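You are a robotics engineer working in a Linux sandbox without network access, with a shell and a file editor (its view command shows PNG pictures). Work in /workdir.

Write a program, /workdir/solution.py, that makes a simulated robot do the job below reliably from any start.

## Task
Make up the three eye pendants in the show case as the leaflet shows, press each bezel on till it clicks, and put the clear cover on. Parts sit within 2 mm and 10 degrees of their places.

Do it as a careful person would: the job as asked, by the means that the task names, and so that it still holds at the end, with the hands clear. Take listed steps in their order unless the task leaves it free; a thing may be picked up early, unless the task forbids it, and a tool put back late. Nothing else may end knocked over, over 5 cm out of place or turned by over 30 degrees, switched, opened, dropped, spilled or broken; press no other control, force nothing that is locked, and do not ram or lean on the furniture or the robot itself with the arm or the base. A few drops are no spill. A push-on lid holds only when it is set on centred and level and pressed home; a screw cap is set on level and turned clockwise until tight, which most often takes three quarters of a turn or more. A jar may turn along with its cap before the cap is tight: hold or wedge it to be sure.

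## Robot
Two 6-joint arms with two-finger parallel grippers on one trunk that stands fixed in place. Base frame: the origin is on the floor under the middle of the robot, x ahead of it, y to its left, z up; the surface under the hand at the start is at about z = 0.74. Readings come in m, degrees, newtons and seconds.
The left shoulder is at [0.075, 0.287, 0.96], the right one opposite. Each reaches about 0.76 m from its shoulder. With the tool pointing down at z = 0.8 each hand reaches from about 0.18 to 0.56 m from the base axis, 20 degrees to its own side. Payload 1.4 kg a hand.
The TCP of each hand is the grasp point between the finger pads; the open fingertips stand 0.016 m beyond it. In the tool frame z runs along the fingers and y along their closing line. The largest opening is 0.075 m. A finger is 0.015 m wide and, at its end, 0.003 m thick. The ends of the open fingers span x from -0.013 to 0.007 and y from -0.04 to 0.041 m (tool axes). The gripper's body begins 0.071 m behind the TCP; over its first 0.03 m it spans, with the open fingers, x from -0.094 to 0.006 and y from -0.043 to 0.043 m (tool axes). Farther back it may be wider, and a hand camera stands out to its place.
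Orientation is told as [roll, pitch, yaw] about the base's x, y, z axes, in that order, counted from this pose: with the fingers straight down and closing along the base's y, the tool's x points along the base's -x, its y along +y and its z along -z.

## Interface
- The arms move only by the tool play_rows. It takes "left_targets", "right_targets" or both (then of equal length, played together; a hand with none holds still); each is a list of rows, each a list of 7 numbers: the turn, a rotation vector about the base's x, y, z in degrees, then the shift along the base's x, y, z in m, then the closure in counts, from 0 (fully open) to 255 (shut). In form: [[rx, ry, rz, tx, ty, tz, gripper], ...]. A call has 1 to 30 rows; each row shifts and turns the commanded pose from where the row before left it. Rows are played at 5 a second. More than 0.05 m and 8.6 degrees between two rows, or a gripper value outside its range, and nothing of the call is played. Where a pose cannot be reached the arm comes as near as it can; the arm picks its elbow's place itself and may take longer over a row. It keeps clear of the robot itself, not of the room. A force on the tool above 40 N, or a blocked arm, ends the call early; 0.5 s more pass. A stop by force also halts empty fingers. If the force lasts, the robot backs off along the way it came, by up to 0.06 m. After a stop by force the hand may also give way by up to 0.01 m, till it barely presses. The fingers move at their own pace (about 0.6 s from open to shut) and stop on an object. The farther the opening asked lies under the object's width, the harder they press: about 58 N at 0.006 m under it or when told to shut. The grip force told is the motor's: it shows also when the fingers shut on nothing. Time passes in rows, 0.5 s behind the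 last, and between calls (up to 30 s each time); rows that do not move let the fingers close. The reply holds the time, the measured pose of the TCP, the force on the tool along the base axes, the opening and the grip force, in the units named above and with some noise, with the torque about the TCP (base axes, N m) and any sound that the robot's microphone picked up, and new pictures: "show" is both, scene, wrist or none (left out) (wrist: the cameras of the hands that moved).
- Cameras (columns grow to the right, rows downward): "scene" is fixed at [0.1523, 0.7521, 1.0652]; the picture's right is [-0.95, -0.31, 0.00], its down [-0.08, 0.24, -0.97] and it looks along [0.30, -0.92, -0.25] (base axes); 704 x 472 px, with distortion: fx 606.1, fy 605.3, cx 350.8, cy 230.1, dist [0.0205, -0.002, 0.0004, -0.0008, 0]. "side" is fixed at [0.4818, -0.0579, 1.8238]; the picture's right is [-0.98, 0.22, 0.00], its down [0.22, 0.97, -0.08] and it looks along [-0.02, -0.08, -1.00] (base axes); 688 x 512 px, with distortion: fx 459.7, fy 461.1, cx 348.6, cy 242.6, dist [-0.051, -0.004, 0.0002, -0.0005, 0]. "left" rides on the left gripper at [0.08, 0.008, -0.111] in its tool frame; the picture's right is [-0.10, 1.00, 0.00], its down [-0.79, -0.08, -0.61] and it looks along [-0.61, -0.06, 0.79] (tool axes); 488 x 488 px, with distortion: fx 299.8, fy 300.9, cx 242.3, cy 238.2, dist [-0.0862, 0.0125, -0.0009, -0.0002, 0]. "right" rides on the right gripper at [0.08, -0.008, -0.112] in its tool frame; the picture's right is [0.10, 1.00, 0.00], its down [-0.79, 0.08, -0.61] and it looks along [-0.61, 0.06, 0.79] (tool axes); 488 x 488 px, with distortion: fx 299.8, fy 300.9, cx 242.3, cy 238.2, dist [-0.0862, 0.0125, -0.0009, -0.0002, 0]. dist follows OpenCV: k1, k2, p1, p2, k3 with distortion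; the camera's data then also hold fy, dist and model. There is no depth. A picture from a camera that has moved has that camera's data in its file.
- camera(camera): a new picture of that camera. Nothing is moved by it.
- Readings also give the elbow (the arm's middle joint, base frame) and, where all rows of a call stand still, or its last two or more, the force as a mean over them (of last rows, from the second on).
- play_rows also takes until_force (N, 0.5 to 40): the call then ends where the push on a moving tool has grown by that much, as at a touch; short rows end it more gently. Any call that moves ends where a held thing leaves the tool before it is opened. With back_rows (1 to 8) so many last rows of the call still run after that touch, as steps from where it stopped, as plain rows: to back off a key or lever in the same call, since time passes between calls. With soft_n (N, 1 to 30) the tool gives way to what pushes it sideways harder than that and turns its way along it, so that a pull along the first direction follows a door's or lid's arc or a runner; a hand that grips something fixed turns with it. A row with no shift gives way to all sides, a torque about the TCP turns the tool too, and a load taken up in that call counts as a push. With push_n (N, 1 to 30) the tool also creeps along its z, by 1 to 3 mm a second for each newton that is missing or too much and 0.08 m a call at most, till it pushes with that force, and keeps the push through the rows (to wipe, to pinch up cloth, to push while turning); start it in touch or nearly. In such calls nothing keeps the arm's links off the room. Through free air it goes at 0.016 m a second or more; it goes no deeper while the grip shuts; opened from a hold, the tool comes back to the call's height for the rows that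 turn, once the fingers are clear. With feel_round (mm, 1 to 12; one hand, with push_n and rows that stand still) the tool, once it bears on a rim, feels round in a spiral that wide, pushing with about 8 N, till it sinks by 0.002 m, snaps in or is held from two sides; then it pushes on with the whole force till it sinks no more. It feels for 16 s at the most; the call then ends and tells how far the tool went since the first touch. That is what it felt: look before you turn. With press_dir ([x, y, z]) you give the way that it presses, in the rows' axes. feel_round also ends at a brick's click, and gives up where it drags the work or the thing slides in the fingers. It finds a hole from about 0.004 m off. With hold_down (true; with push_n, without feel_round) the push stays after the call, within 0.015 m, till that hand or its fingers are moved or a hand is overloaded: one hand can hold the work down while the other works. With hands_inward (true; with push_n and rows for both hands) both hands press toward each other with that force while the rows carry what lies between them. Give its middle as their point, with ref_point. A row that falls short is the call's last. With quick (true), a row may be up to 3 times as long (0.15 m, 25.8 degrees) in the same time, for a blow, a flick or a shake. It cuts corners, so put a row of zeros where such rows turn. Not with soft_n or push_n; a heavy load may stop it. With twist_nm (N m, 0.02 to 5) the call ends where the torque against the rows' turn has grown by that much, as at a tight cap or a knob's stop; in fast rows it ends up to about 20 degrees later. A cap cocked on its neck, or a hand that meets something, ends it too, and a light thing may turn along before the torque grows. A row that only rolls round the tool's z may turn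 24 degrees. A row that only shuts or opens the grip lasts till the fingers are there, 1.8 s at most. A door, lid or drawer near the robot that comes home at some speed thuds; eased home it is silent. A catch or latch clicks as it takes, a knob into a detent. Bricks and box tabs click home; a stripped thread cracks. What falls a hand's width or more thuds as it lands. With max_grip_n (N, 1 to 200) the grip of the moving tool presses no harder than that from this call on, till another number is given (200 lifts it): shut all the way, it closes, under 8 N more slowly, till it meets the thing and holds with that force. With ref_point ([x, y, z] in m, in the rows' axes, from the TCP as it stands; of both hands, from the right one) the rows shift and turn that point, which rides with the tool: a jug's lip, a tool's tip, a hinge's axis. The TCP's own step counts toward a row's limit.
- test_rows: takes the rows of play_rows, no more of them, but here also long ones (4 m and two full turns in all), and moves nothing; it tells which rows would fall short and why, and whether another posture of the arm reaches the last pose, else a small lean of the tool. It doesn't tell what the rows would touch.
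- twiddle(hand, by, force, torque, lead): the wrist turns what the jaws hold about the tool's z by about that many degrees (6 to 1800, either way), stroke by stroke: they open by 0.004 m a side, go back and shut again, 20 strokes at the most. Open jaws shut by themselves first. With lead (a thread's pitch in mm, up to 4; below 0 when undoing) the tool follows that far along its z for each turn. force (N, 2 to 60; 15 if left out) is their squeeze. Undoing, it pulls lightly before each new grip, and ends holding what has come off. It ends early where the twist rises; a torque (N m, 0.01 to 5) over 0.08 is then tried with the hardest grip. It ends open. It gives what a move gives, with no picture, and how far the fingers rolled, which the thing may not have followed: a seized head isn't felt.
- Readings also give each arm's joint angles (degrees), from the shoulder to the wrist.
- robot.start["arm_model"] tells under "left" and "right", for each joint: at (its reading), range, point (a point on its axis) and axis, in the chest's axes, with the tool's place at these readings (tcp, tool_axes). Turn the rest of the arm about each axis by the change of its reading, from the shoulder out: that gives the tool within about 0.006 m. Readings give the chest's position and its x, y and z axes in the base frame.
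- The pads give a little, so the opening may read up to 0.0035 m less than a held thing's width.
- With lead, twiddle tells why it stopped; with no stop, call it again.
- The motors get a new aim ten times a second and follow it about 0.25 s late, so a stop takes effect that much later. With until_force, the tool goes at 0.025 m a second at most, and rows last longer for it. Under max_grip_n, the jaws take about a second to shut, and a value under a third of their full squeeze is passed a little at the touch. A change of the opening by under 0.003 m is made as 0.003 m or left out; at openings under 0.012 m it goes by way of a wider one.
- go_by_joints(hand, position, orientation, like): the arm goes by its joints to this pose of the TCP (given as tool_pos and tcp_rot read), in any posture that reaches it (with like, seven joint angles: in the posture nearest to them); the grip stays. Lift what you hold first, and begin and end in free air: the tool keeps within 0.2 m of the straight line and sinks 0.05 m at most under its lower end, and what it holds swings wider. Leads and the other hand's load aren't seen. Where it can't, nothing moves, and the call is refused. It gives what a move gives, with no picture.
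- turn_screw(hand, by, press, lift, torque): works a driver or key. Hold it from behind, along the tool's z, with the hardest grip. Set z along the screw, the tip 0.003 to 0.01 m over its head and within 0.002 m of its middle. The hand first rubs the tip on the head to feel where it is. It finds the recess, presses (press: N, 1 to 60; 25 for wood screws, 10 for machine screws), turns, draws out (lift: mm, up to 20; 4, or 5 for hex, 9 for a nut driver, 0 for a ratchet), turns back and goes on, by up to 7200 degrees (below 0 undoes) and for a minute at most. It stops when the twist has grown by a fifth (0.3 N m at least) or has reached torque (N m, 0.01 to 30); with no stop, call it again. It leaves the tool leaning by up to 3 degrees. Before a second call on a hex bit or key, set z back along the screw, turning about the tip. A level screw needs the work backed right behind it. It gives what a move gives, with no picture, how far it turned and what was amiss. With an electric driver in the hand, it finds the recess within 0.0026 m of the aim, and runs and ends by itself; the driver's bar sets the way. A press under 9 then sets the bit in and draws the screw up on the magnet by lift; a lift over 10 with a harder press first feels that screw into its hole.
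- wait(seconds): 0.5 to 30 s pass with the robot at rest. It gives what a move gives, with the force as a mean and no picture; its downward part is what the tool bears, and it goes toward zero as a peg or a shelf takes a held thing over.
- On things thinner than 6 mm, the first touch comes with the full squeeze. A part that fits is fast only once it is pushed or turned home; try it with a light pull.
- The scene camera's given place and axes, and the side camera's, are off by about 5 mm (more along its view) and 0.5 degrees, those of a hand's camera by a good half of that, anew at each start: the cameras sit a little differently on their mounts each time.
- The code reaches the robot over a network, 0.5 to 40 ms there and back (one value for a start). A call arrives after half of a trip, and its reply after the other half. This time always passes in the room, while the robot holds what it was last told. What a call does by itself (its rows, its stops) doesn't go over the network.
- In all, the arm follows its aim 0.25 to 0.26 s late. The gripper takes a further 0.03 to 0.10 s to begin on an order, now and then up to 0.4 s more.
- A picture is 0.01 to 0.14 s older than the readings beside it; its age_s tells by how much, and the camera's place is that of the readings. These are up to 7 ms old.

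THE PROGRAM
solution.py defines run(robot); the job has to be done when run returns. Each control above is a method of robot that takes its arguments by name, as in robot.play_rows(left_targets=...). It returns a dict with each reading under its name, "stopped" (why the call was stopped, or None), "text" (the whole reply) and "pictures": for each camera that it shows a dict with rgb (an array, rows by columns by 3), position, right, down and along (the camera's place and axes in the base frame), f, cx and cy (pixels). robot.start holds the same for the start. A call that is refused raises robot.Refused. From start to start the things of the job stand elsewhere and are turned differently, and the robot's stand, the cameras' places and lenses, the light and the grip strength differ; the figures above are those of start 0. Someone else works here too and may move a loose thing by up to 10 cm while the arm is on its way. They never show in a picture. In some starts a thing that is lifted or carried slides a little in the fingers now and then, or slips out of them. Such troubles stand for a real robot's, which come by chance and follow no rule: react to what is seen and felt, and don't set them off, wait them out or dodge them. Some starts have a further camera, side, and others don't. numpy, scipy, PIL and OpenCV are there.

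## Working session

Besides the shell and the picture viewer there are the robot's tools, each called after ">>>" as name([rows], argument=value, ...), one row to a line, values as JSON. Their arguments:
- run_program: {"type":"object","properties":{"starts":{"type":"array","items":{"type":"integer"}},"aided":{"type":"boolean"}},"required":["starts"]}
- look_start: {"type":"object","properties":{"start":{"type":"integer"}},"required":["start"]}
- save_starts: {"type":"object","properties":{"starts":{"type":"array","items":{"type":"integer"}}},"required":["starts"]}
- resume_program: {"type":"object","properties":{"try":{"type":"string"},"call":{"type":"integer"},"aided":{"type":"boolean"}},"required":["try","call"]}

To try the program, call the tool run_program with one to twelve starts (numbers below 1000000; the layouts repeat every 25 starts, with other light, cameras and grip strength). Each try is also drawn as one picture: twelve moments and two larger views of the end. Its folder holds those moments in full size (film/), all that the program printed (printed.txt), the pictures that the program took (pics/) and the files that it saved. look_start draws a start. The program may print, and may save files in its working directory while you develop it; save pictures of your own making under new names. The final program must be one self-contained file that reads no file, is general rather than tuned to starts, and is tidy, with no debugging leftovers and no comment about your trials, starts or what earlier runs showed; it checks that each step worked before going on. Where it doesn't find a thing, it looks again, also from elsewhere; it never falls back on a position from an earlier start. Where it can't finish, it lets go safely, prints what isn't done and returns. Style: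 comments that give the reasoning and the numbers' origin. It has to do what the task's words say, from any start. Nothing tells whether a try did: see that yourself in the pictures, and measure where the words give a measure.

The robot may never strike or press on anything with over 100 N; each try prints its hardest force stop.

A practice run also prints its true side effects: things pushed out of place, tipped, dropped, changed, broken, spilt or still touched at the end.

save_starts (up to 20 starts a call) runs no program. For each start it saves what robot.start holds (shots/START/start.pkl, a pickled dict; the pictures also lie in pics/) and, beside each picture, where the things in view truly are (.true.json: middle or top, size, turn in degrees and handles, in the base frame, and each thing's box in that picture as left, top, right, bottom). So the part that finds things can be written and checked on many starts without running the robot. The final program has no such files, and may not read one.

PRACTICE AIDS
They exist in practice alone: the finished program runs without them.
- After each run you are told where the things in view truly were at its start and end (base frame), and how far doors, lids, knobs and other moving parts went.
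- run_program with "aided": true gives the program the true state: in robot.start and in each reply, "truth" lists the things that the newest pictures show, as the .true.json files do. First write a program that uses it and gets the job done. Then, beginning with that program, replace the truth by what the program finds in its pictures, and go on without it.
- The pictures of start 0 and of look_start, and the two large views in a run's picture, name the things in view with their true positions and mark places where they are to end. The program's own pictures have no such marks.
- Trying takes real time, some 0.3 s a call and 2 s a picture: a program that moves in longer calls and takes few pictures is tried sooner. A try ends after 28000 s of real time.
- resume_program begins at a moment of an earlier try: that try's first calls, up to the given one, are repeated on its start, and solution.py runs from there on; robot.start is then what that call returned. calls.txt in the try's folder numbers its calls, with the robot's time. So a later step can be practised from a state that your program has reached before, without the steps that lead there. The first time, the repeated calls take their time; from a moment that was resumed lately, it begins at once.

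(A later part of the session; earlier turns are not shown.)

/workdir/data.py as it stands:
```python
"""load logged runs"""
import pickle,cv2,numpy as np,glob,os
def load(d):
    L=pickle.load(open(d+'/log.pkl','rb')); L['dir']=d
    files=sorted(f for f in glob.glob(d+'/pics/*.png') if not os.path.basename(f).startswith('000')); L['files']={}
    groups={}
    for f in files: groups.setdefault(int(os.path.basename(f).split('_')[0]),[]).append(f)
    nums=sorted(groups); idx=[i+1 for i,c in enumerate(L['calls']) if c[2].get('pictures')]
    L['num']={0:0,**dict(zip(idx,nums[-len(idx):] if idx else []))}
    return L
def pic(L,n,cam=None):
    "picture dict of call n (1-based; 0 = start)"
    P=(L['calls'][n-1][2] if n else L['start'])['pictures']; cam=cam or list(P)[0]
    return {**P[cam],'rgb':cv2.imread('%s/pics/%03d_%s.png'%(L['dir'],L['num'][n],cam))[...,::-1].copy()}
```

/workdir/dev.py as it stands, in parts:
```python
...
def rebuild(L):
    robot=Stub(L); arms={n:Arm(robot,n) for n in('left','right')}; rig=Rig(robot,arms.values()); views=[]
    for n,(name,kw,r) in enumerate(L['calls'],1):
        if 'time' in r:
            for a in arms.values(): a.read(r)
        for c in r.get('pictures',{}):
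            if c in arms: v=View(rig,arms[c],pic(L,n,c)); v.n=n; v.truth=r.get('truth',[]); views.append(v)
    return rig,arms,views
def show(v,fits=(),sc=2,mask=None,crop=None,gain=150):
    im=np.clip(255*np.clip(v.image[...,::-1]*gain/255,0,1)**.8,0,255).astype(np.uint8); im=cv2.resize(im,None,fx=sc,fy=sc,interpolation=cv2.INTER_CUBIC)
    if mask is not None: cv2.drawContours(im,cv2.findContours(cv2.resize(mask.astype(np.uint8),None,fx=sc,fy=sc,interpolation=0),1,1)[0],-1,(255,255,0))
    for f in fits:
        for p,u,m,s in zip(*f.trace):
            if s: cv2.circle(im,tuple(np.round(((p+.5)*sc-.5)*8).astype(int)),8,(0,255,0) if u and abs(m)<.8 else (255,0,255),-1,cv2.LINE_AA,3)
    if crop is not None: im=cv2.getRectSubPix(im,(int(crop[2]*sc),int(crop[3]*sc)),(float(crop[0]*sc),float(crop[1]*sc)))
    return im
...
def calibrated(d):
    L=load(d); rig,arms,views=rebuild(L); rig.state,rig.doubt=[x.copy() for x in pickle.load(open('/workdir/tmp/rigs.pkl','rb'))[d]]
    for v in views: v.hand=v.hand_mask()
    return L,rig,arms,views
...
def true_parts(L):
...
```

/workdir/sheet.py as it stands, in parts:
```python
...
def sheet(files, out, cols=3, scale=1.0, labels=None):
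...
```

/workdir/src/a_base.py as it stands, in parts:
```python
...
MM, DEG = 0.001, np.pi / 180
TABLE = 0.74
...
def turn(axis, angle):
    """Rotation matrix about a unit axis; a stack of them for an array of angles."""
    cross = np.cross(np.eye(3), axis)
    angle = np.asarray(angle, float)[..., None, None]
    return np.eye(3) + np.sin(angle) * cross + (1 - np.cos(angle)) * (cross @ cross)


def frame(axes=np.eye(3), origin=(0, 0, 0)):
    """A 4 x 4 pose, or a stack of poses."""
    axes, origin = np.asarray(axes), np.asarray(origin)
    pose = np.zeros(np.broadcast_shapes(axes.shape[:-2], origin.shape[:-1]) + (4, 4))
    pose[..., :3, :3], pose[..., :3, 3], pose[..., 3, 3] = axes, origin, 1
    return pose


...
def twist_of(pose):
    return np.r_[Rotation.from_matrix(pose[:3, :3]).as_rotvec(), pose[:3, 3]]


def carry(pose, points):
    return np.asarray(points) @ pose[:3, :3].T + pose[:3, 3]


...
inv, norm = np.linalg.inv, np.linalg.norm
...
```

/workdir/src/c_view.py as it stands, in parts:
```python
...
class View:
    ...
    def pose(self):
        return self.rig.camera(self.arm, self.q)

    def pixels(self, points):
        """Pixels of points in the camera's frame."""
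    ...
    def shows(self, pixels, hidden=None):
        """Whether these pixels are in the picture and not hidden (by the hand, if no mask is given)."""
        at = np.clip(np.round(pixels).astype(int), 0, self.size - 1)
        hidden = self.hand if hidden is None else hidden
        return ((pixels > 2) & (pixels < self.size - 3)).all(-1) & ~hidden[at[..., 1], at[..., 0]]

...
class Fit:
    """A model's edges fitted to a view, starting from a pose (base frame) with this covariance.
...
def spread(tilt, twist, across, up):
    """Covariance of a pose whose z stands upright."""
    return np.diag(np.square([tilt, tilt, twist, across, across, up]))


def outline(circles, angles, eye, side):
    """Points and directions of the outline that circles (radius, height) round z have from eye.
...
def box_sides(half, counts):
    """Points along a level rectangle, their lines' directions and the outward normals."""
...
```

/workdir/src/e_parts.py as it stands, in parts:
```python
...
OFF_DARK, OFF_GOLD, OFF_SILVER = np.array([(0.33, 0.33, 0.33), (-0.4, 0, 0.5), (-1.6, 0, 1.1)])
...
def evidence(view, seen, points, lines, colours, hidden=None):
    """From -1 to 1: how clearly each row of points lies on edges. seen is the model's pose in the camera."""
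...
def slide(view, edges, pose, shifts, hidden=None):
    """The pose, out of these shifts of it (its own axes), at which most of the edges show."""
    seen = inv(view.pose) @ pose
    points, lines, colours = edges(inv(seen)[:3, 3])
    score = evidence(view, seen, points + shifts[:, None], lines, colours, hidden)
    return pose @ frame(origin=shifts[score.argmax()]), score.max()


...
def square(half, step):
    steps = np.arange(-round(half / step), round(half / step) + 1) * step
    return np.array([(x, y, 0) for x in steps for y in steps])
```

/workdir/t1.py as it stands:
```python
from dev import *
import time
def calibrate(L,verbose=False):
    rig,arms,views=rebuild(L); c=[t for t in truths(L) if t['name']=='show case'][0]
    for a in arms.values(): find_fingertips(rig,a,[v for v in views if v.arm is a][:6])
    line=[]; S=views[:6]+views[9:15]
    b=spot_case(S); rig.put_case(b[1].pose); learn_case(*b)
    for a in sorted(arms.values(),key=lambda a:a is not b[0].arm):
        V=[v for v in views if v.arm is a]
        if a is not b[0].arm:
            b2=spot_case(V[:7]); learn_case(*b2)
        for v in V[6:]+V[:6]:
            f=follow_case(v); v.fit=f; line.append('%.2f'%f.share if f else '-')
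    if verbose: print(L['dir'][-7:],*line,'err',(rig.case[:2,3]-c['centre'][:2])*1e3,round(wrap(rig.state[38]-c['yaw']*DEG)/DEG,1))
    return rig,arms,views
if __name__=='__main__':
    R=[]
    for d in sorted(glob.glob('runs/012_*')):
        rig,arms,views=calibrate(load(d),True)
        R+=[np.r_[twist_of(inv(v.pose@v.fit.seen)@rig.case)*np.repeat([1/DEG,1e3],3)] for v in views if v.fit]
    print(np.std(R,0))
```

View /workdir/start0/pics/000_scene.png

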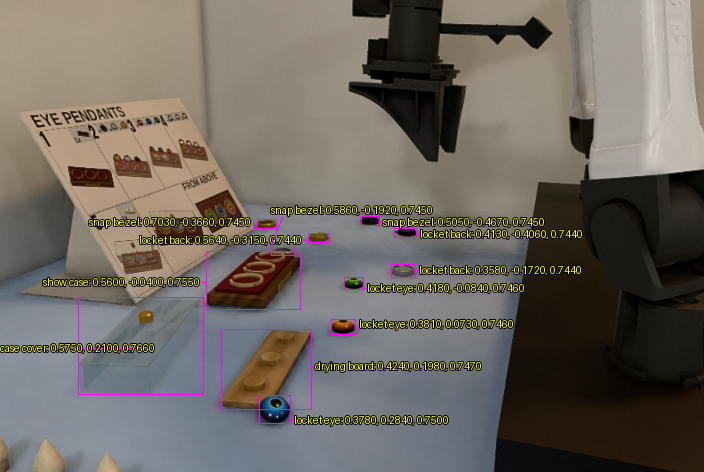

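View /workdir/start0/pics/000_side.png

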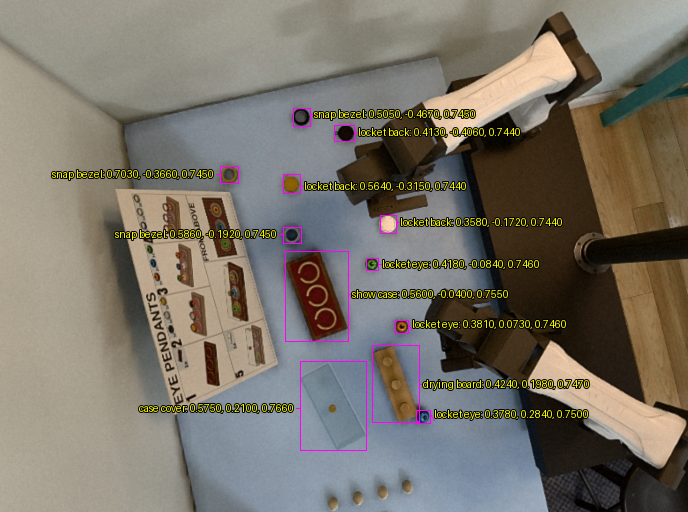

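```bash
cd /workdir && ls shots/0 shots/0/pics && cat > lay.py <<'E'
import json,glob,numpy as np
def layout(s):
    lists=[json.load(open(f)) for f in glob.glob(f'/workdir/shots/{s}/pics/*.true.json')]
    lists=[l if isinstance(l,list) else l.get('things',l) for l in lists]
    return max(lists,key=len),lists
if __name__=='__main__':
    l,_=layout(0); print(json.dumps(l[0])[:600]); print([t['name'] for t in l])
E
python lay.py
```

```text
shots/0:
pics
start.pkl

shots/0/pics:
000_left.json
000_left.png
000_left.true.json
000_right.json
000_right.png
000_right.true.json
000_scene.json
000_scene.png
000_scene.true.json
000_side.json
000_side.png
000_side.true.json
{"name": "show case", "centre": [0.56, -0.04, 0.755], "size": [0.192, 0.086, 0.03], "yaw": -82.0, "tilt": 0, "foot_top_z": [0.74, 0.77], "box": [285, 251, 348, 341]}
['show case', 'locket back', 'locket eye', 'locket back', 'locket eye', 'locket back', 'locket eye', 'case cover', 'snap bezel', 'snap bezel', 'snap bezel', 'drying board']
```

```bash
cd /workdir && cat > lay2.py <<'E'
from lay import *
import cv2
S={1:np.array([.06,.3]),-1:np.array([.06,-.3])}
ims=[]
for s in range(25):
    ls=layout(s)[1]+(layout(s+25)[1] if s<15 else []); l=max(ls,key=len)
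    im=np.full((300,460,3),235,np.uint8); sc=420
    P=lambda p:(int((0.5-p[1])*sc),int((.86-p[0])*sc))
    for k in S:
        for r in(.485,.62,.68): cv2.circle(im,P(S[k]),int(r*sc),(200,200,200))
    cnt={}
    for t in l:
        c=np.array(t['centre']); n=t['name']; i=cnt.get(n,0); cnt[n]=i+1; y=np.radians(t['yaw']); R=np.array([[np.cos(y),-np.sin(y)],[np.sin(y),np.cos(y)]])
        if n in('show case','case cover','drying board'):
            pts=np.array([P(c[:2]+R@(np.array(t['size'][:2])/2*e)) for e in([1,1],[1,-1],[-1,-1],[-1,1])])
            cv2.polylines(im,[pts],True,{'show case':(0,0,200),'case cover':(200,120,0),'drying board':(40,110,150)}[n],2)
            if n=='show case': cv2.line(im,P(c),P(c[:2]+R@[0,.06]),(0,0,200),2)
        elif n=='locket back':
            cc=c[:2]-R@[0,.0045]; cv2.circle(im,P(cc),8,[(0,180,220),(150,150,150),(0,0,0)][i],-1); cv2.line(im,P(cc),P(cc+R@[0,.035]),(0,0,0),2)
        elif n=='snap bezel': cv2.circle(im,P(c),8,[(0,180,220),(150,150,150),(0,0,0)][i],2)
        elif n=='locket eye':
            cv2.circle(im,P(c),6,[(0,160,0),(220,0,0),(0,110,255)][i],-1)
            if t['tilt']>2 or c[2]>.748: cv2.putText(im,'%d/%d'%(t['tilt'],c[2]*1e3-746),(P(c)[0]+8,P(c)[1]),0,.4,(200,0,200),1)
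    cv2.putText(im,str(s)+(' n=%d'%len(l) if len(l)!=12 else ''),(5,18),0,.6,(0,0,0),2); cv2.rectangle(im,(0,0),(459,299),(0,0,0)); ims.append(im)
ims+=[ims[0]*0]*3
cv2.imwrite('tmp/lay_a.png',np.vstack([np.hstack(ims[i:i+3]) for i in range(0,12,3)]))
cv2.imwrite('tmp/lay_b.png',np.vstack([np.hstack(ims[i:i+3]) for i in range(12,27,3)]))
E
python lay2.py
```

```text
(no output)
```

View /workdir/tmp/lay_a.png

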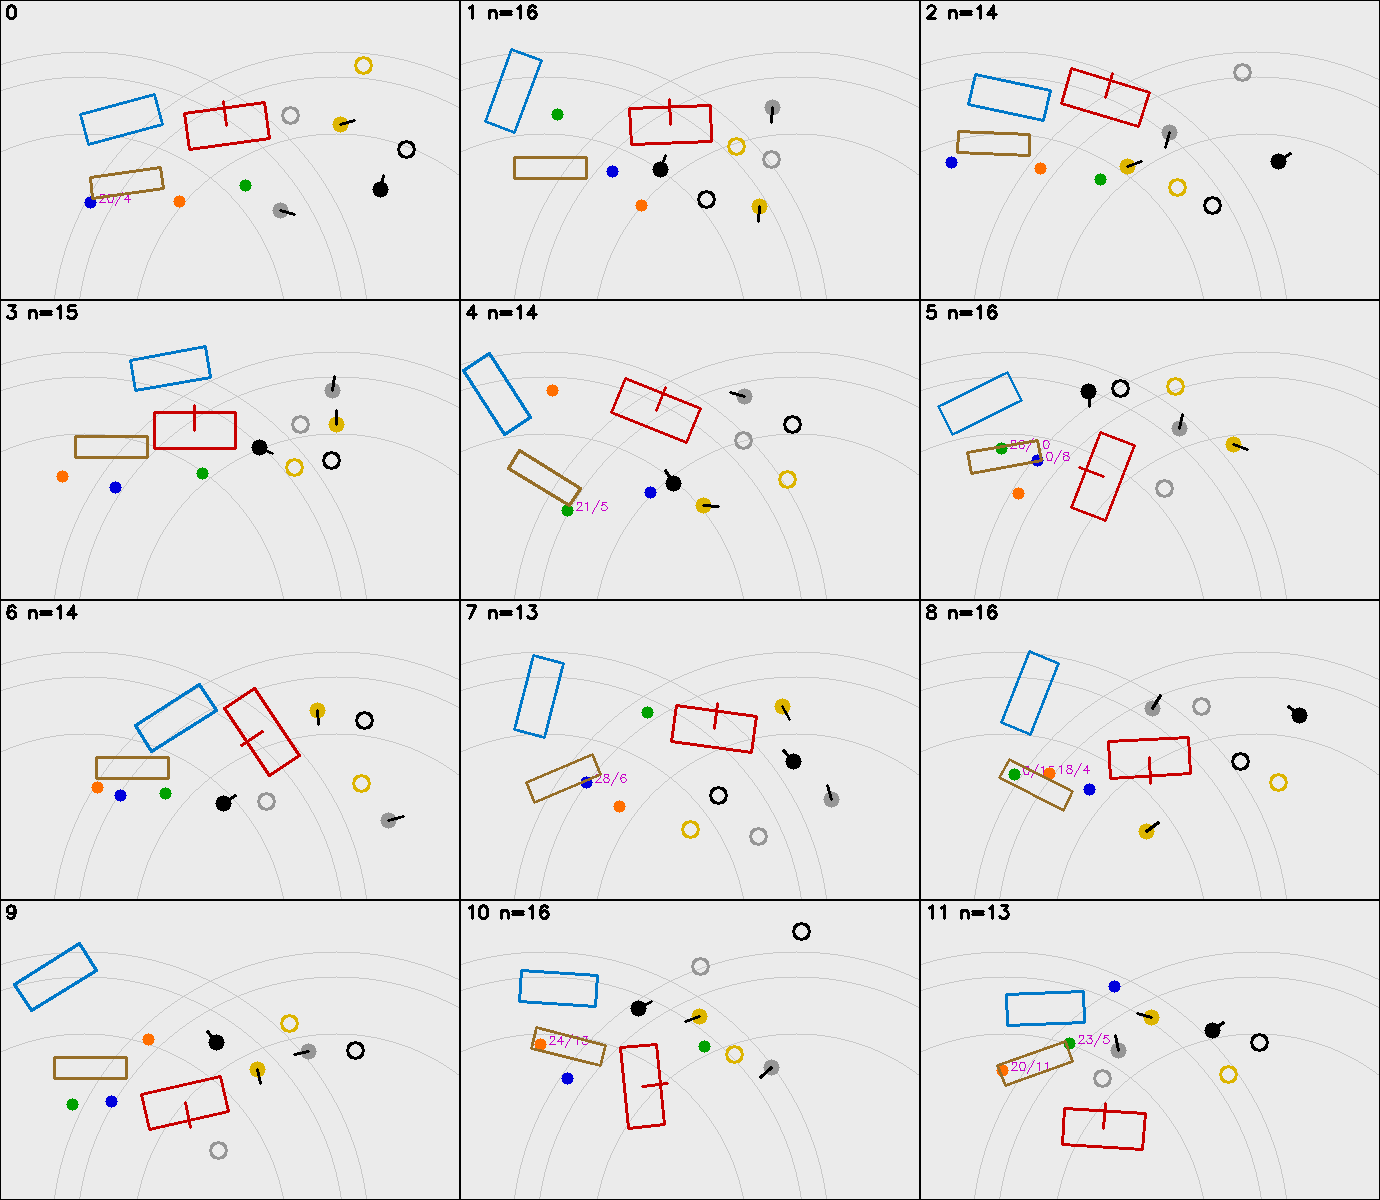

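View /workdir/tmp/lay_b.png

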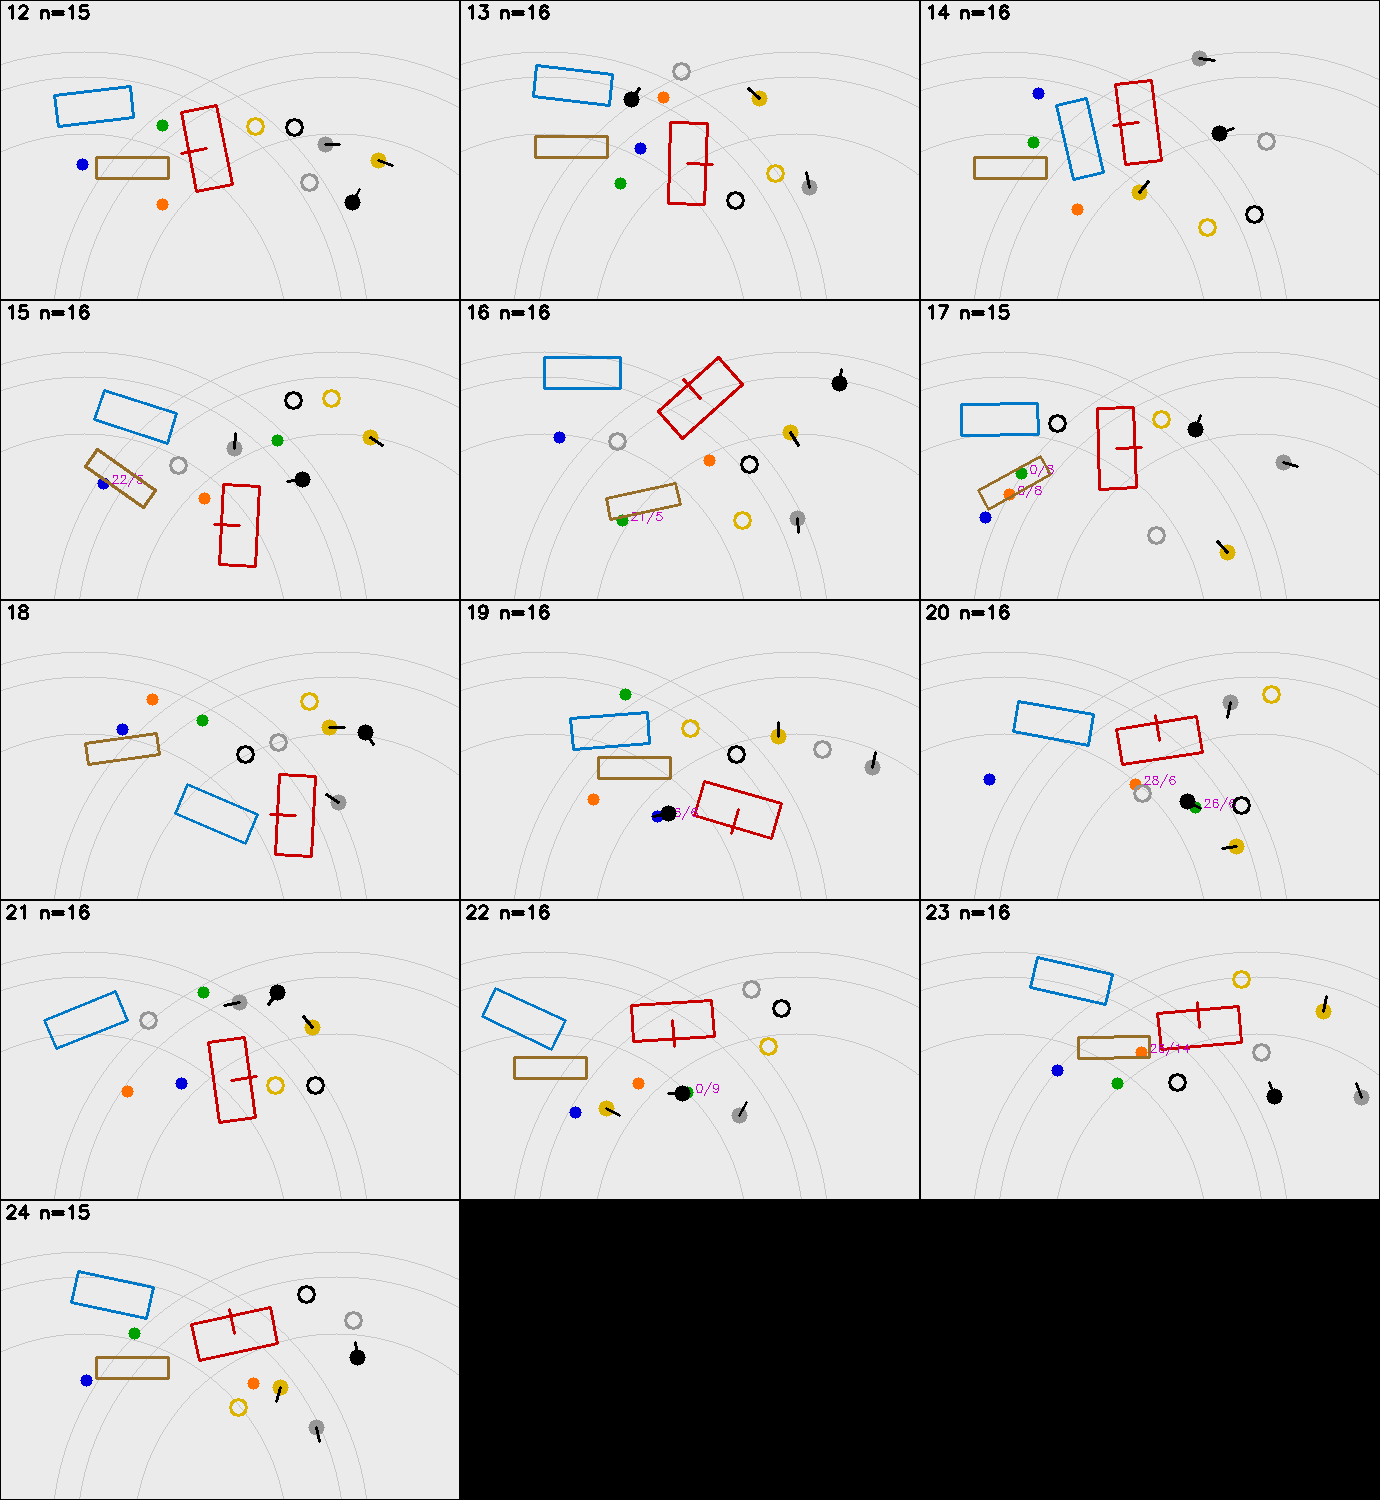

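```bash
cd /workdir
python - <<'E'
from lay import *
for s in range(25):
    ls=layout(s)[1]+(layout(s+25)[1] if s<15 else []); al={}
    for l in ls:
        for t in l: al[(t['name'],tuple(np.round(t['centre'],2)))]=t
    mine=[t for t in al.values() if t['name'][:4] in('lock','snap','case')]
    o=[t for t in al.values() if t['name'] not in('show case','locket back','locket eye','snap bezel','case cover','drying board')]
    if s in(1,5): print([(t['name'],t['size']) for t in o])
    print(s,[(t['name'][:6],round(t['centre'][0],2),round(t['centre'][1],2),round(min(np.hypot(*np.subtract(t['centre'],m['centre'])[:2]) for m in mine),2)) for t in o])
E
cat t4.py; cat sheet.py
```

```text
0 []
[('clay horn', [0.022, 0.022, 0.04]), ('clay horn', [0.022, 0.022, 0.04]), ('dragon eye', [0.05, 0.05, 0.02]), ('clay horn', [0.022, 0.022, 0.04])]
1 [('clay h', 0.45, 0.53, np.float64(0.25)), ('clay h', 0.51, 0.53, np.float64(0.21)), ('dragon', 0.45, 0.66, np.float64(0.34)), ('clay h', 0.57, 0.53, np.float64(0.17))]
2 [('clay h', 0.5, 0.53, np.float64(0.11)), ('clay h', 0.56, 0.53, np.float64(0.13))]
3 [('clay h', 0.5, 0.48, np.float64(0.14)), ('clay h', 0.56, 0.48, np.float64(0.17)), ('clay h', 0.62, 0.48, np.float64(0.22))]
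4 [('clay h', 0.45, 0.53, np.float64(0.22)), ('clay h', 0.51, 0.53, np.float64(0.17))]
[('clay horn', [0.022, 0.022, 0.04]), ('clay horn', [0.022, 0.022, 0.04]), ('clay horn', [0.022, 0.022, 0.04]), ('dragon eye', [0.05, 0.05, 0.02]), ('clay eyelid', [0.104, 0.052, 0.034])]
5 [('clay h', 0.45, 0.53, np.float64(0.23)), ('clay h', 0.51, 0.53, np.float64(0.2)), ('clay h', 0.57, 0.53, np.float64(0.18)), ('dragon', 0.45, 0.66, np.float64(0.34)), ('clay e', 0.53, 0.63, np.float64(0.29))]
6 [('clay h', 0.45, 0.43, np.float64(0.17)), ('clay h', 0.51, 0.43, np.float64(0.19))]
7 [('clay h', 0.45, 0.48, np.float64(0.25))]
8 [('clay h', 0.45, 0.43, np.float64(0.16)), ('dragon', 0.45, 0.56, np.float64(0.28)), ('clay h', 0.51, 0.43, np.float64(0.17)), ('clay e', 0.53, 0.53, np.float64(0.27))]
9 []
10 [('clay h', 0.5, 0.48, np.float64(0.17)), ('dragon', 0.5, 0.6, np.float64(0.3)), ('clay h', 0.56, 0.48, np.float64(0.18)), ('clay e', 0.58, 0.58, np.float64(0.28))]
11 [('clay h', 0.5, 0.48, np.float64(0.18))]
12 [('clay h', 0.45, 0.43, np.float64(0.13)), ('clay h', 0.51, 0.43, np.float64(0.13)), ('clay h', 0.57, 0.43, np.float64(0.16))]
13 [('clay h', 0.5, 0.48, np.float64(0.29)), ('dragon', 0.5, 0.6, np.float64(0.41)), ('clay h', 0.56, 0.48, np.float64(0.27)), ('clay e', 0.58, 0.58, np.float64(0.36))]
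14 [('clay h', 0.45, 0.53, np.float64(0.31)), ('clay h', 0.51, 0.53, np.float64(0.3)), ('dragon', 0.45, 0.66, np.float64(0.43)), ('clay h', 0.57, 0.53, np.float64(0.3))]
15 [('clay h', 0.45, 0.43, np.float64(0.18)), ('dragon', 0.45, 0.56, np.float64(0.3)), ('clay h', 0.51, 0.43, np.float64(0.2)), ('clay e', 0.53, 0.53, np.float64(0.3))]
16 [('clay h', 0.5, 0.38, np.float64(0.12)), ('dragon', 0.5, 0.51, np.float64(0.25)), ('clay h', 0.56, 0.38, np.float64(0.12)), ('clay e', 0.58, 0.48, np.float64(0.23))]
17 [('clay h', 0.45, 0.53, np.float64(0.21)), ('clay h', 0.51, 0.53, np.float64(0.23)), ('clay h', 0.57, 0.53, np.float64(0.22))]
18 []
19 [('dragon', 0.45, 0.46, np.float64(0.28)), ('clay h', 0.45, 0.33, np.float64(0.16)), ('clay h', 0.51, 0.33, np.float64(0.19)), ('clay e', 0.53, 0.43, np.float64(0.29))]
20 [('clay h', 0.45, 0.43, np.float64(0.1)), ('dragon', 0.45, 0.56, np.float64(0.22)), ('clay h', 0.51, 0.43, np.float64(0.12)), ('clay e', 0.53, 0.53, np.float64(0.22)), ('clay h', 0.57, 0.43, np.float64(0.16))]
21 [('clay h', 0.45, 0.43, np.float64(0.18)), ('dragon', 0.45, 0.56, np.float64(0.29)), ('clay h', 0.51, 0.43, np.float64(0.15)), ('clay e', 0.53, 0.53, np.float64(0.24)), ('clay h', 0.57, 0.43, np.float64(0.14))]
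22 [('clay h', 0.45, 0.53, np.float64(0.22)), ('clay h', 0.51, 0.53, np.float64(0.19)), ('dragon', 0.45, 0.66, np.float64(0.33)), ('clay h', 0.57, 0.53, np.float64(0.18))]
23 [('clay h', 0.5, 0.28, np.float64(0.12)), ('clay h', 0.56, 0.28, np.float64(0.15)), ('clay h', 0.62, 0.28, np.float64(0.15)), ('dragon', 0.5, 0.41, np.float64(0.24))]
24 [('clay h', 0.45, 0.43, np.float64(0.14)), ('clay h', 0.51, 0.43, np.float64(0.16)), ('clay h', 0.57, 0.43, np.float64(0.19))]
from dev import *
import t1
R={}
for d in sorted(glob.glob('runs/012_*')):
    L=load(d); rig,arms,views=t1.calibrate(L)
    R[d]=rig.state,rig.doubt
pickle.dump(R,open('tmp/rigs.pkl','wb'))
print([c[2]['truth'][:2] for c in L['calls'] if c[2].get('truth')][3])
print([(t['name'],t.get('tilt')) for t in truths(L)])
import sys, cv2, numpy as np
def sheet(files, out, cols=3, scale=1.0, labels=None):
    ims=[cv2.imread(f) if isinstance(f,str) else f for f in files]
    ims=[cv2.resize(i,None,fx=scale,fy=scale,interpolation=cv2.INTER_AREA if scale<1 else cv2.INTER_CUBIC) for i in ims]
    h=max(i.shape[0] for i in ims); w=max(i.shape[1] for i in ims)
    rows=(len(ims)+cols-1)//cols
    S=np.zeros((rows*h,cols*w,3),np.uint8)
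    for k,i in enumerate(ims):
        r,c=divmod(k,cols); S[r*h:r*h+i.shape[0],c*w:c*w+i.shape[1]]=i
        if labels: cv2.putText(S,str(labels[k]),(c*w+4,r*h+16),0,0.55,(0,255,255),1,cv2.LINE_AA)
    cv2.imwrite(out,S)
```

```bash
cd /workdir && python - <<'E'
from dev import *
L=load('runs/012_start20'); rig,arms,V=rebuild(L)
print([(v.n,v.arm.name) for v in V])
sheet([show(v,sc=1)[::-1,::-1].copy() for v in V[:12]],'tmp/s.png',4,.85,[str(v.n) for v in V[:12]])
E
```

```text
[(4, 'left'), (6, 'left'), (8, 'left'), (10, 'left'), (12, 'left'), (14, 'left'), (16, 'left'), (18, 'left'), (20, 'left'), (23, 'right'), (25, 'right'), (27, 'right'), (29, 'right'), (31, 'right'), (33, 'right'), (35, 'right'), (37, 'right'), (39, 'right')]
```

View /workdir/tmp/s.png

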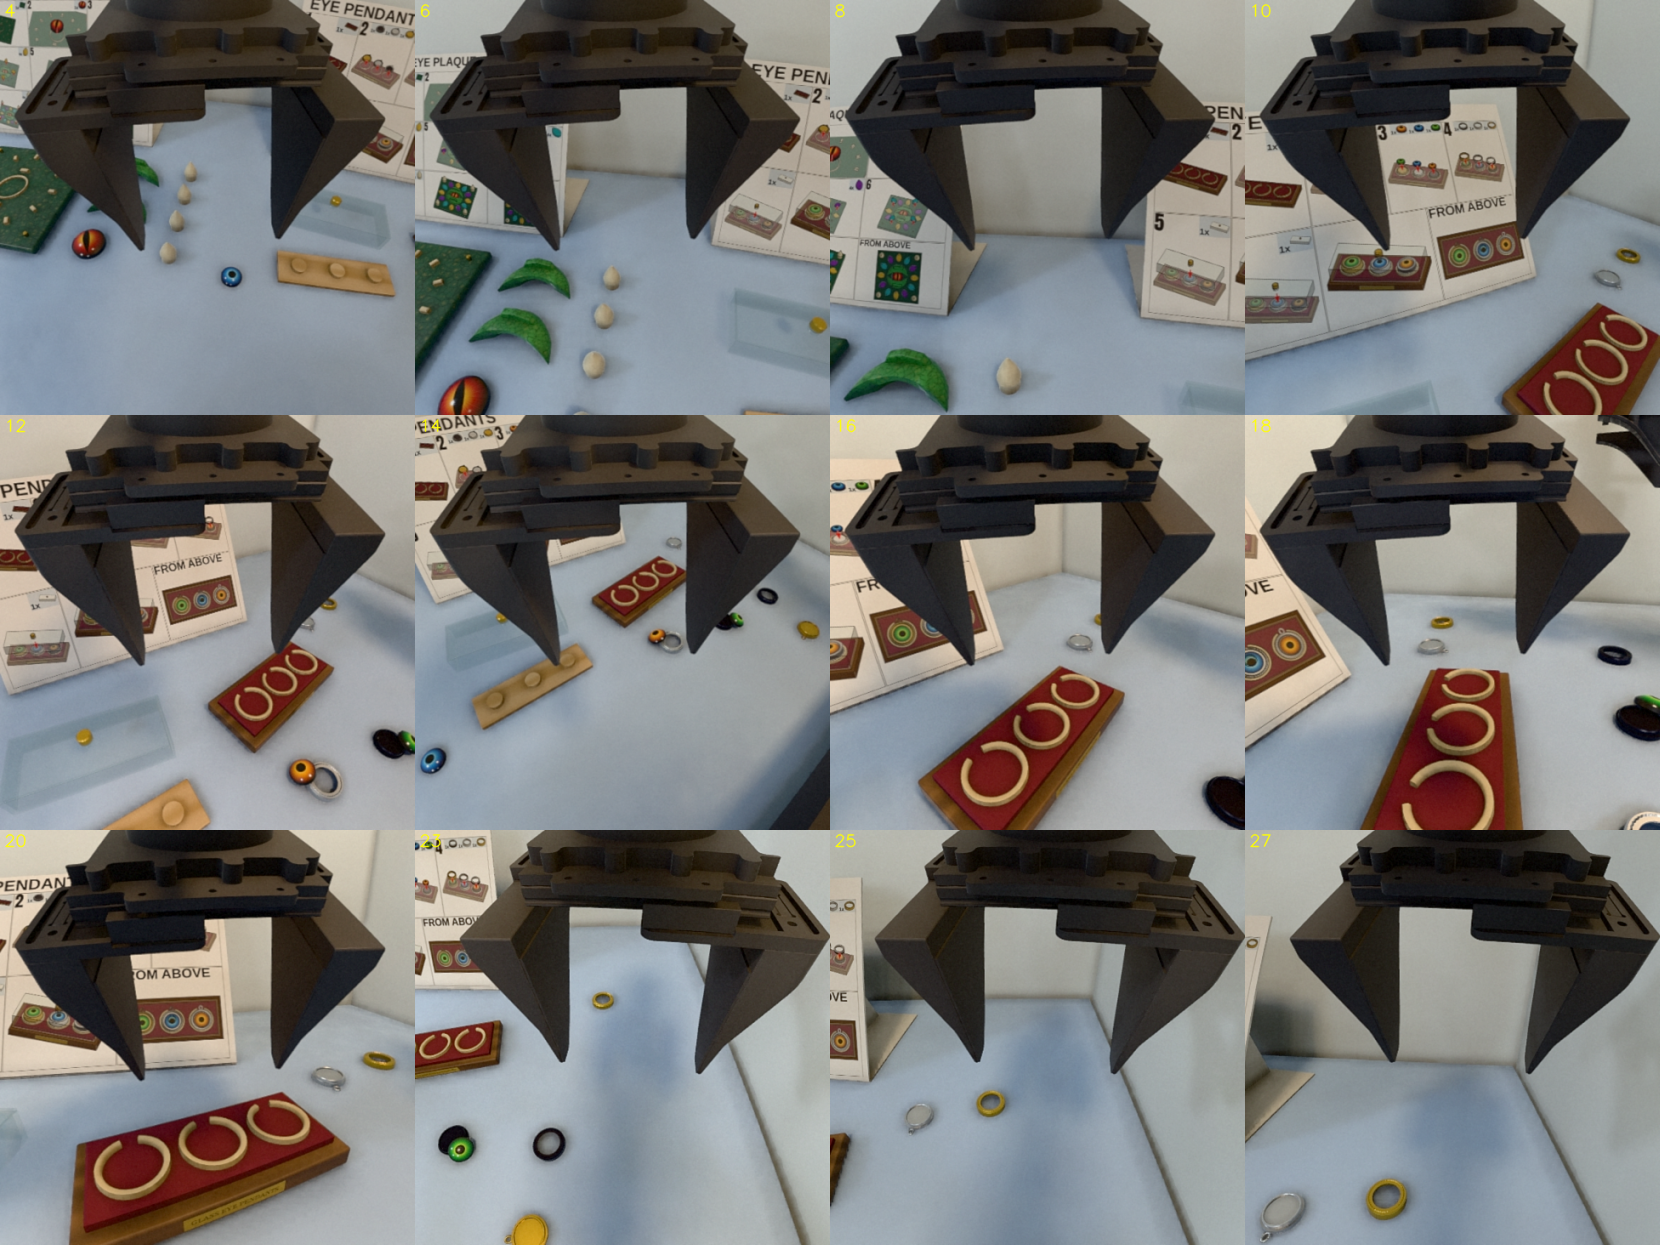

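```bash
cd /workdir && cat t1.py && python t4.py >/dev/null; ls runs/004_start0/pics | head -40 | tr '\n' ' '; python - <<'E'
from dev import *
ims=[];lab=[]
for d in sorted(glob.glob('runs/012_*')):
    L,rig,arms,V=calibrated(d); T=true_parts(L); c=np.array(T['cover']['centre'])
    def sc(v):
        p=v.pixels(carry(inv(v.pose),c+[0,0,.02])); return norm(v.pose[:3,3]-c)+10*(not v.shows(p[None])[0])+norm(p-[244,120])/1500
    v=min(V,key=sc); p=v.pixels(carry(inv(v.pose),c)); ims.append(show(v,sc=1.5,crop=(p[0],p[1],280,200))[::-1,::-1].copy()); lab.append(d[-7:]+' %d'%v.n)
sheet(ims,'tmp/s.png',4,1,lab)
E
```

```text
from dev import *
import time
def calibrate(L,verbose=False):
    rig,arms,views=rebuild(L); c=[t for t in truths(L) if t['name']=='show case'][0]
    for a in arms.values(): find_fingertips(rig,a,[v for v in views if v.arm is a][:6])
    line=[]; S=views[:6]+views[9:15]
    b=spot_case(S); rig.put_case(b[1].pose); learn_case(*b)
    for a in sorted(arms.values(),key=lambda a:a is not b[0].arm):
        V=[v for v in views if v.arm is a]
        if a is not b[0].arm:
            b2=spot_case(V[:7]); learn_case(*b2)
        for v in V[6:]+V[:6]:
            f=follow_case(v); v.fit=f; line.append('%.2f'%f.share if f else '-')
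    if verbose: print(L['dir'][-7:],*line,'err',(rig.case[:2,3]-c['centre'][:2])*1e3,round(wrap(rig.state[38]-c['yaw']*DEG)/DEG,1))
    return rig,arms,views
if __name__=='__main__':
    R=[]
    for d in sorted(glob.glob('runs/012_*')):
        rig,arms,views=calibrate(load(d),True)
        R+=[np.r_[twist_of(inv(v.pose@v.fit.seen)@rig.case)*np.repeat([1/DEG,1e3],3)] for v in views if v.fit]
    print(np.std(R,0))
000_left.json 000_left.png 000_right.json 000_right.png 000_scene.json 000_scene.png 000_side.json 000_side.png 002_right.json 002_right.png 003_right.json 003_right.png 059_right.json 059_right.png 060_right.json 060_right.png 061_right.json 061_right.png 062_right.json 062_right.png 062_scene.json 062_scene.png 063_right.json 063_right.png 064_right.json 064_right.png 067_right.json 067_right.png 067_scene.json 067_scene.png 068_right.json 068_right.png 069_right.json 069_right.png 070_right.json 070_right.png 073_left.json 073_left.png 074_left.json 074_left.png 
```

View /workdir/tmp/s.png

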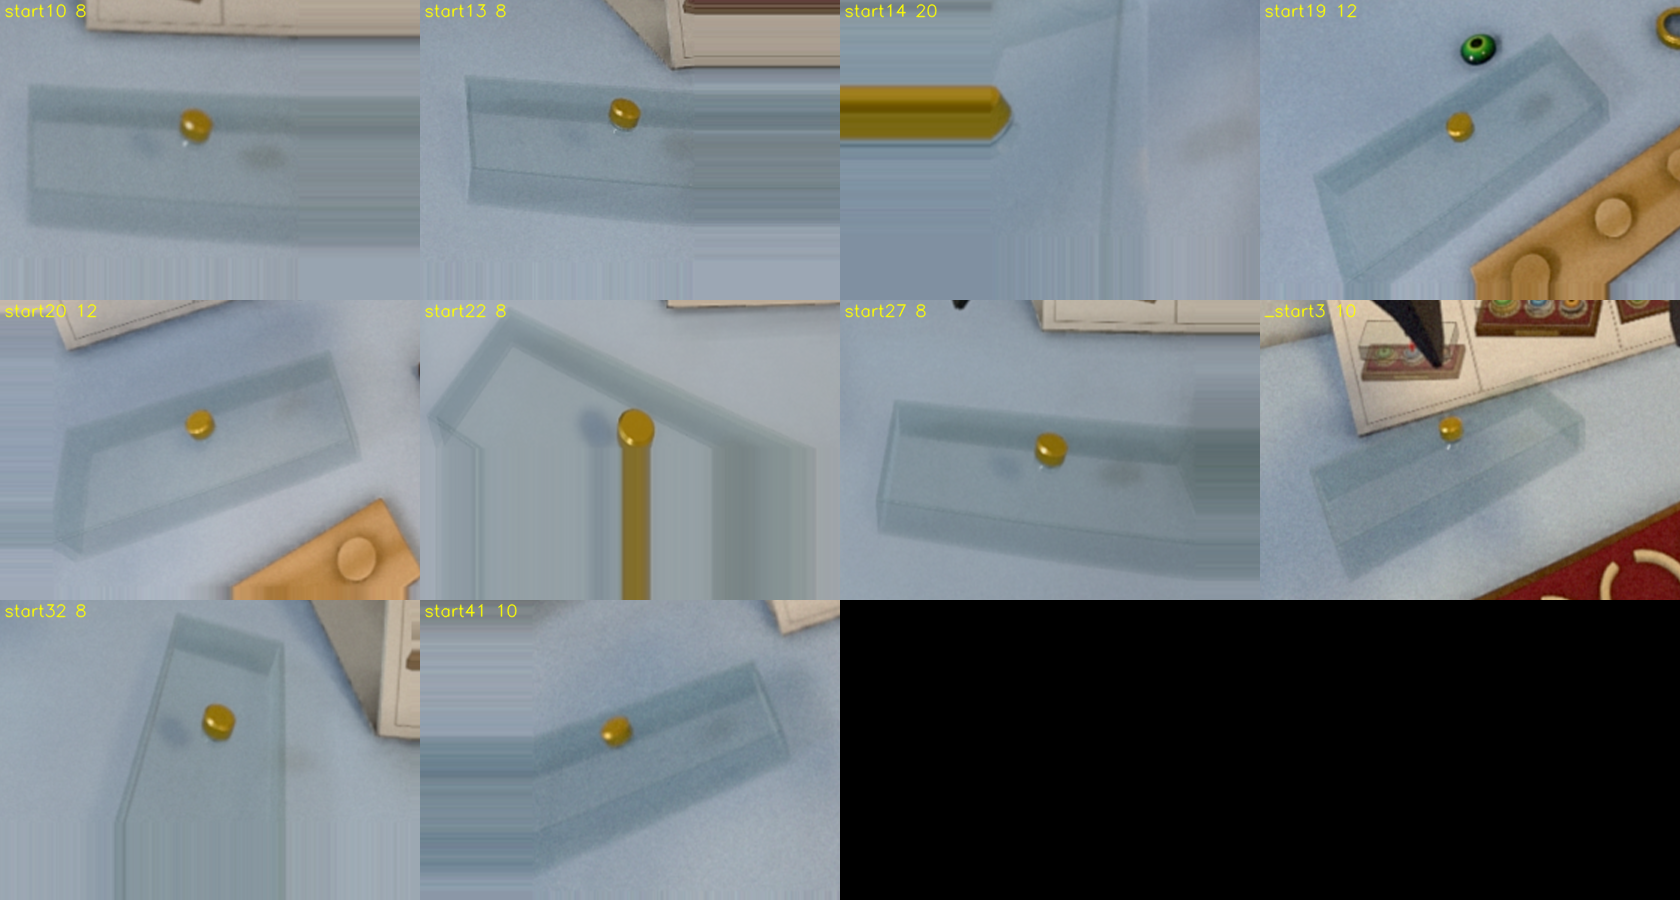

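```bash
cd /workdir && cat > t11.py <<'E'
from dev import *
from scipy.optimize import minimize
def walls(H,half=(.091,.037),inner=True,t=.002):
    def edges(eye):
        p,l,o=box_sides(half,(30,12)); f=((eye-p)*o).sum(1)>0
        P=[p+np.outer(np.where(f,0,H),Z)];C=[np.tile([1.5,.5,0],(len(p),1))];Ls=[l]
        if inner:
            k=np.abs(o[:,1])>.5; k&=np.abs(p[:,0])<.07
            P.append((p-o*t*~f[:,None]+np.outer(np.where(f,H,0),Z))[k]);Ls.append(l[k]);C.append(np.tile([-1.5,-.5,0],(k.sum(),1)))
        return np.vstack(P),np.vstack(Ls),np.vstack(C)
    return edges
def knob(R,z0,z1):
    def edges(eye):
        p,l=outline([(R,z0),(R,z1-.001),(R-.001,z1)],np.linspace(0,2*np.pi,32,endpoint=False),eye,1); return p,l,np.tile(OFF_GOLD,(32,1))
    return edges
S=[]
for d in sorted(glob.glob('runs/012_*')):
    L,rig,arms,V=calibrated(d); T=true_parts(L); c=np.array(T['cover']['centre']); c[2]=TABLE; P=frame(turn(Z,T['cover']['yaw']*DEG),c)
    for v in V:
        pts=box_sides((.091,.037),(30,12))[0]; s=v.shows(v.pixels(carry(inv(v.pose)@P,pts))).mean()
        if s>.7 and norm(v.pose[:3,3]-c)<.36 and v.shows(v.pixels(carry(inv(v.pose)@P,[[0,0,.047]])))[0]: S.append((v,P))
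print(len(S))
for H in(.028,.03,.032,.034,.036,.038):
    r=[]
    for v,P in S:
        e=walls(H); p,s=slide(v,e,P,square(.012,.0015)); f=Fit(v,e,p,spread(.2*DEG,2*DEG,.003,.002),(3,2,2)); r.append([f.share,*twist_of(inv(P)@f.pose)*np.repeat([1/DEG,1e3],3)])
    print(H,np.median(r,0),np.std(r,0))
F=[]
for v,P in S:
    e=walls(.034); p,s=slide(v,e,P,square(.012,.0015)); F.append(Fit(v,e,p,spread(.2*DEG,2*DEG,.003,.002),(3,2,2)))
def cost(x): return -np.mean([evidence(v,f.seen,*[a[None] if i==0 else a for i,a in enumerate(knob(*x/1e3)(inv(f.seen)[:3,3]))])[0]**1 for (v,P),f in zip(S,F)])
r=minimize(cost,[7,43,52],method='Nelder-Mead'); print(r.x,r.fun)
ims=[]
for (v,P),f in list(zip(S,F))[:8]:
    k=Fit(v,knob(*r.x/1e3),f.pose,spread(1e-4,1e-4,1e-5,1e-5),(2,)); p=v.pixels(carry(f.seen,[0,0,.02])); ims.append(show(v,[f,k],sc=1.6,crop=(*p,260,200)))
sheet(ims,'tmp/s.png',4)
E
python t11.py
```

```text
9
0.028 [ 0.57  0.   -0.    0.67 -1.19  5.52  0.31] [0.11 0.05 0.02 0.88 7.8  7.59 1.45]
0.03 [ 0.59  0.06 -0.01  0.73 -1.21  4.9   0.93] [0.09 0.05 0.01 0.87 7.96 7.55 1.58]
0.032 [ 0.69 -0.02 -0.01  0.91 -1.19  4.52  0.35] [0.11 0.08 0.03 0.81 6.97 7.49 2.25]
0.034 [ 0.75  0.1  -0.01  0.6  -1.19  6.91 -0.6 ] [0.18 0.11 0.01 0.9  6.78 8.25 1.29]
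0.036 [ 0.53  0.04 -0.01  0.71 -1.24  6.19 -1.22] [0.14 0.07 0.02 0.76 7.8  8.35 1.57]
0.038 [ 0.51  0.04 -0.03  0.98  0.35  5.46 -0.1 ] [0.12 0.05 0.02 0.81 6.34 7.57 0.88]
[ 7.25 42.03 51.72] -0.6986527833573061
```

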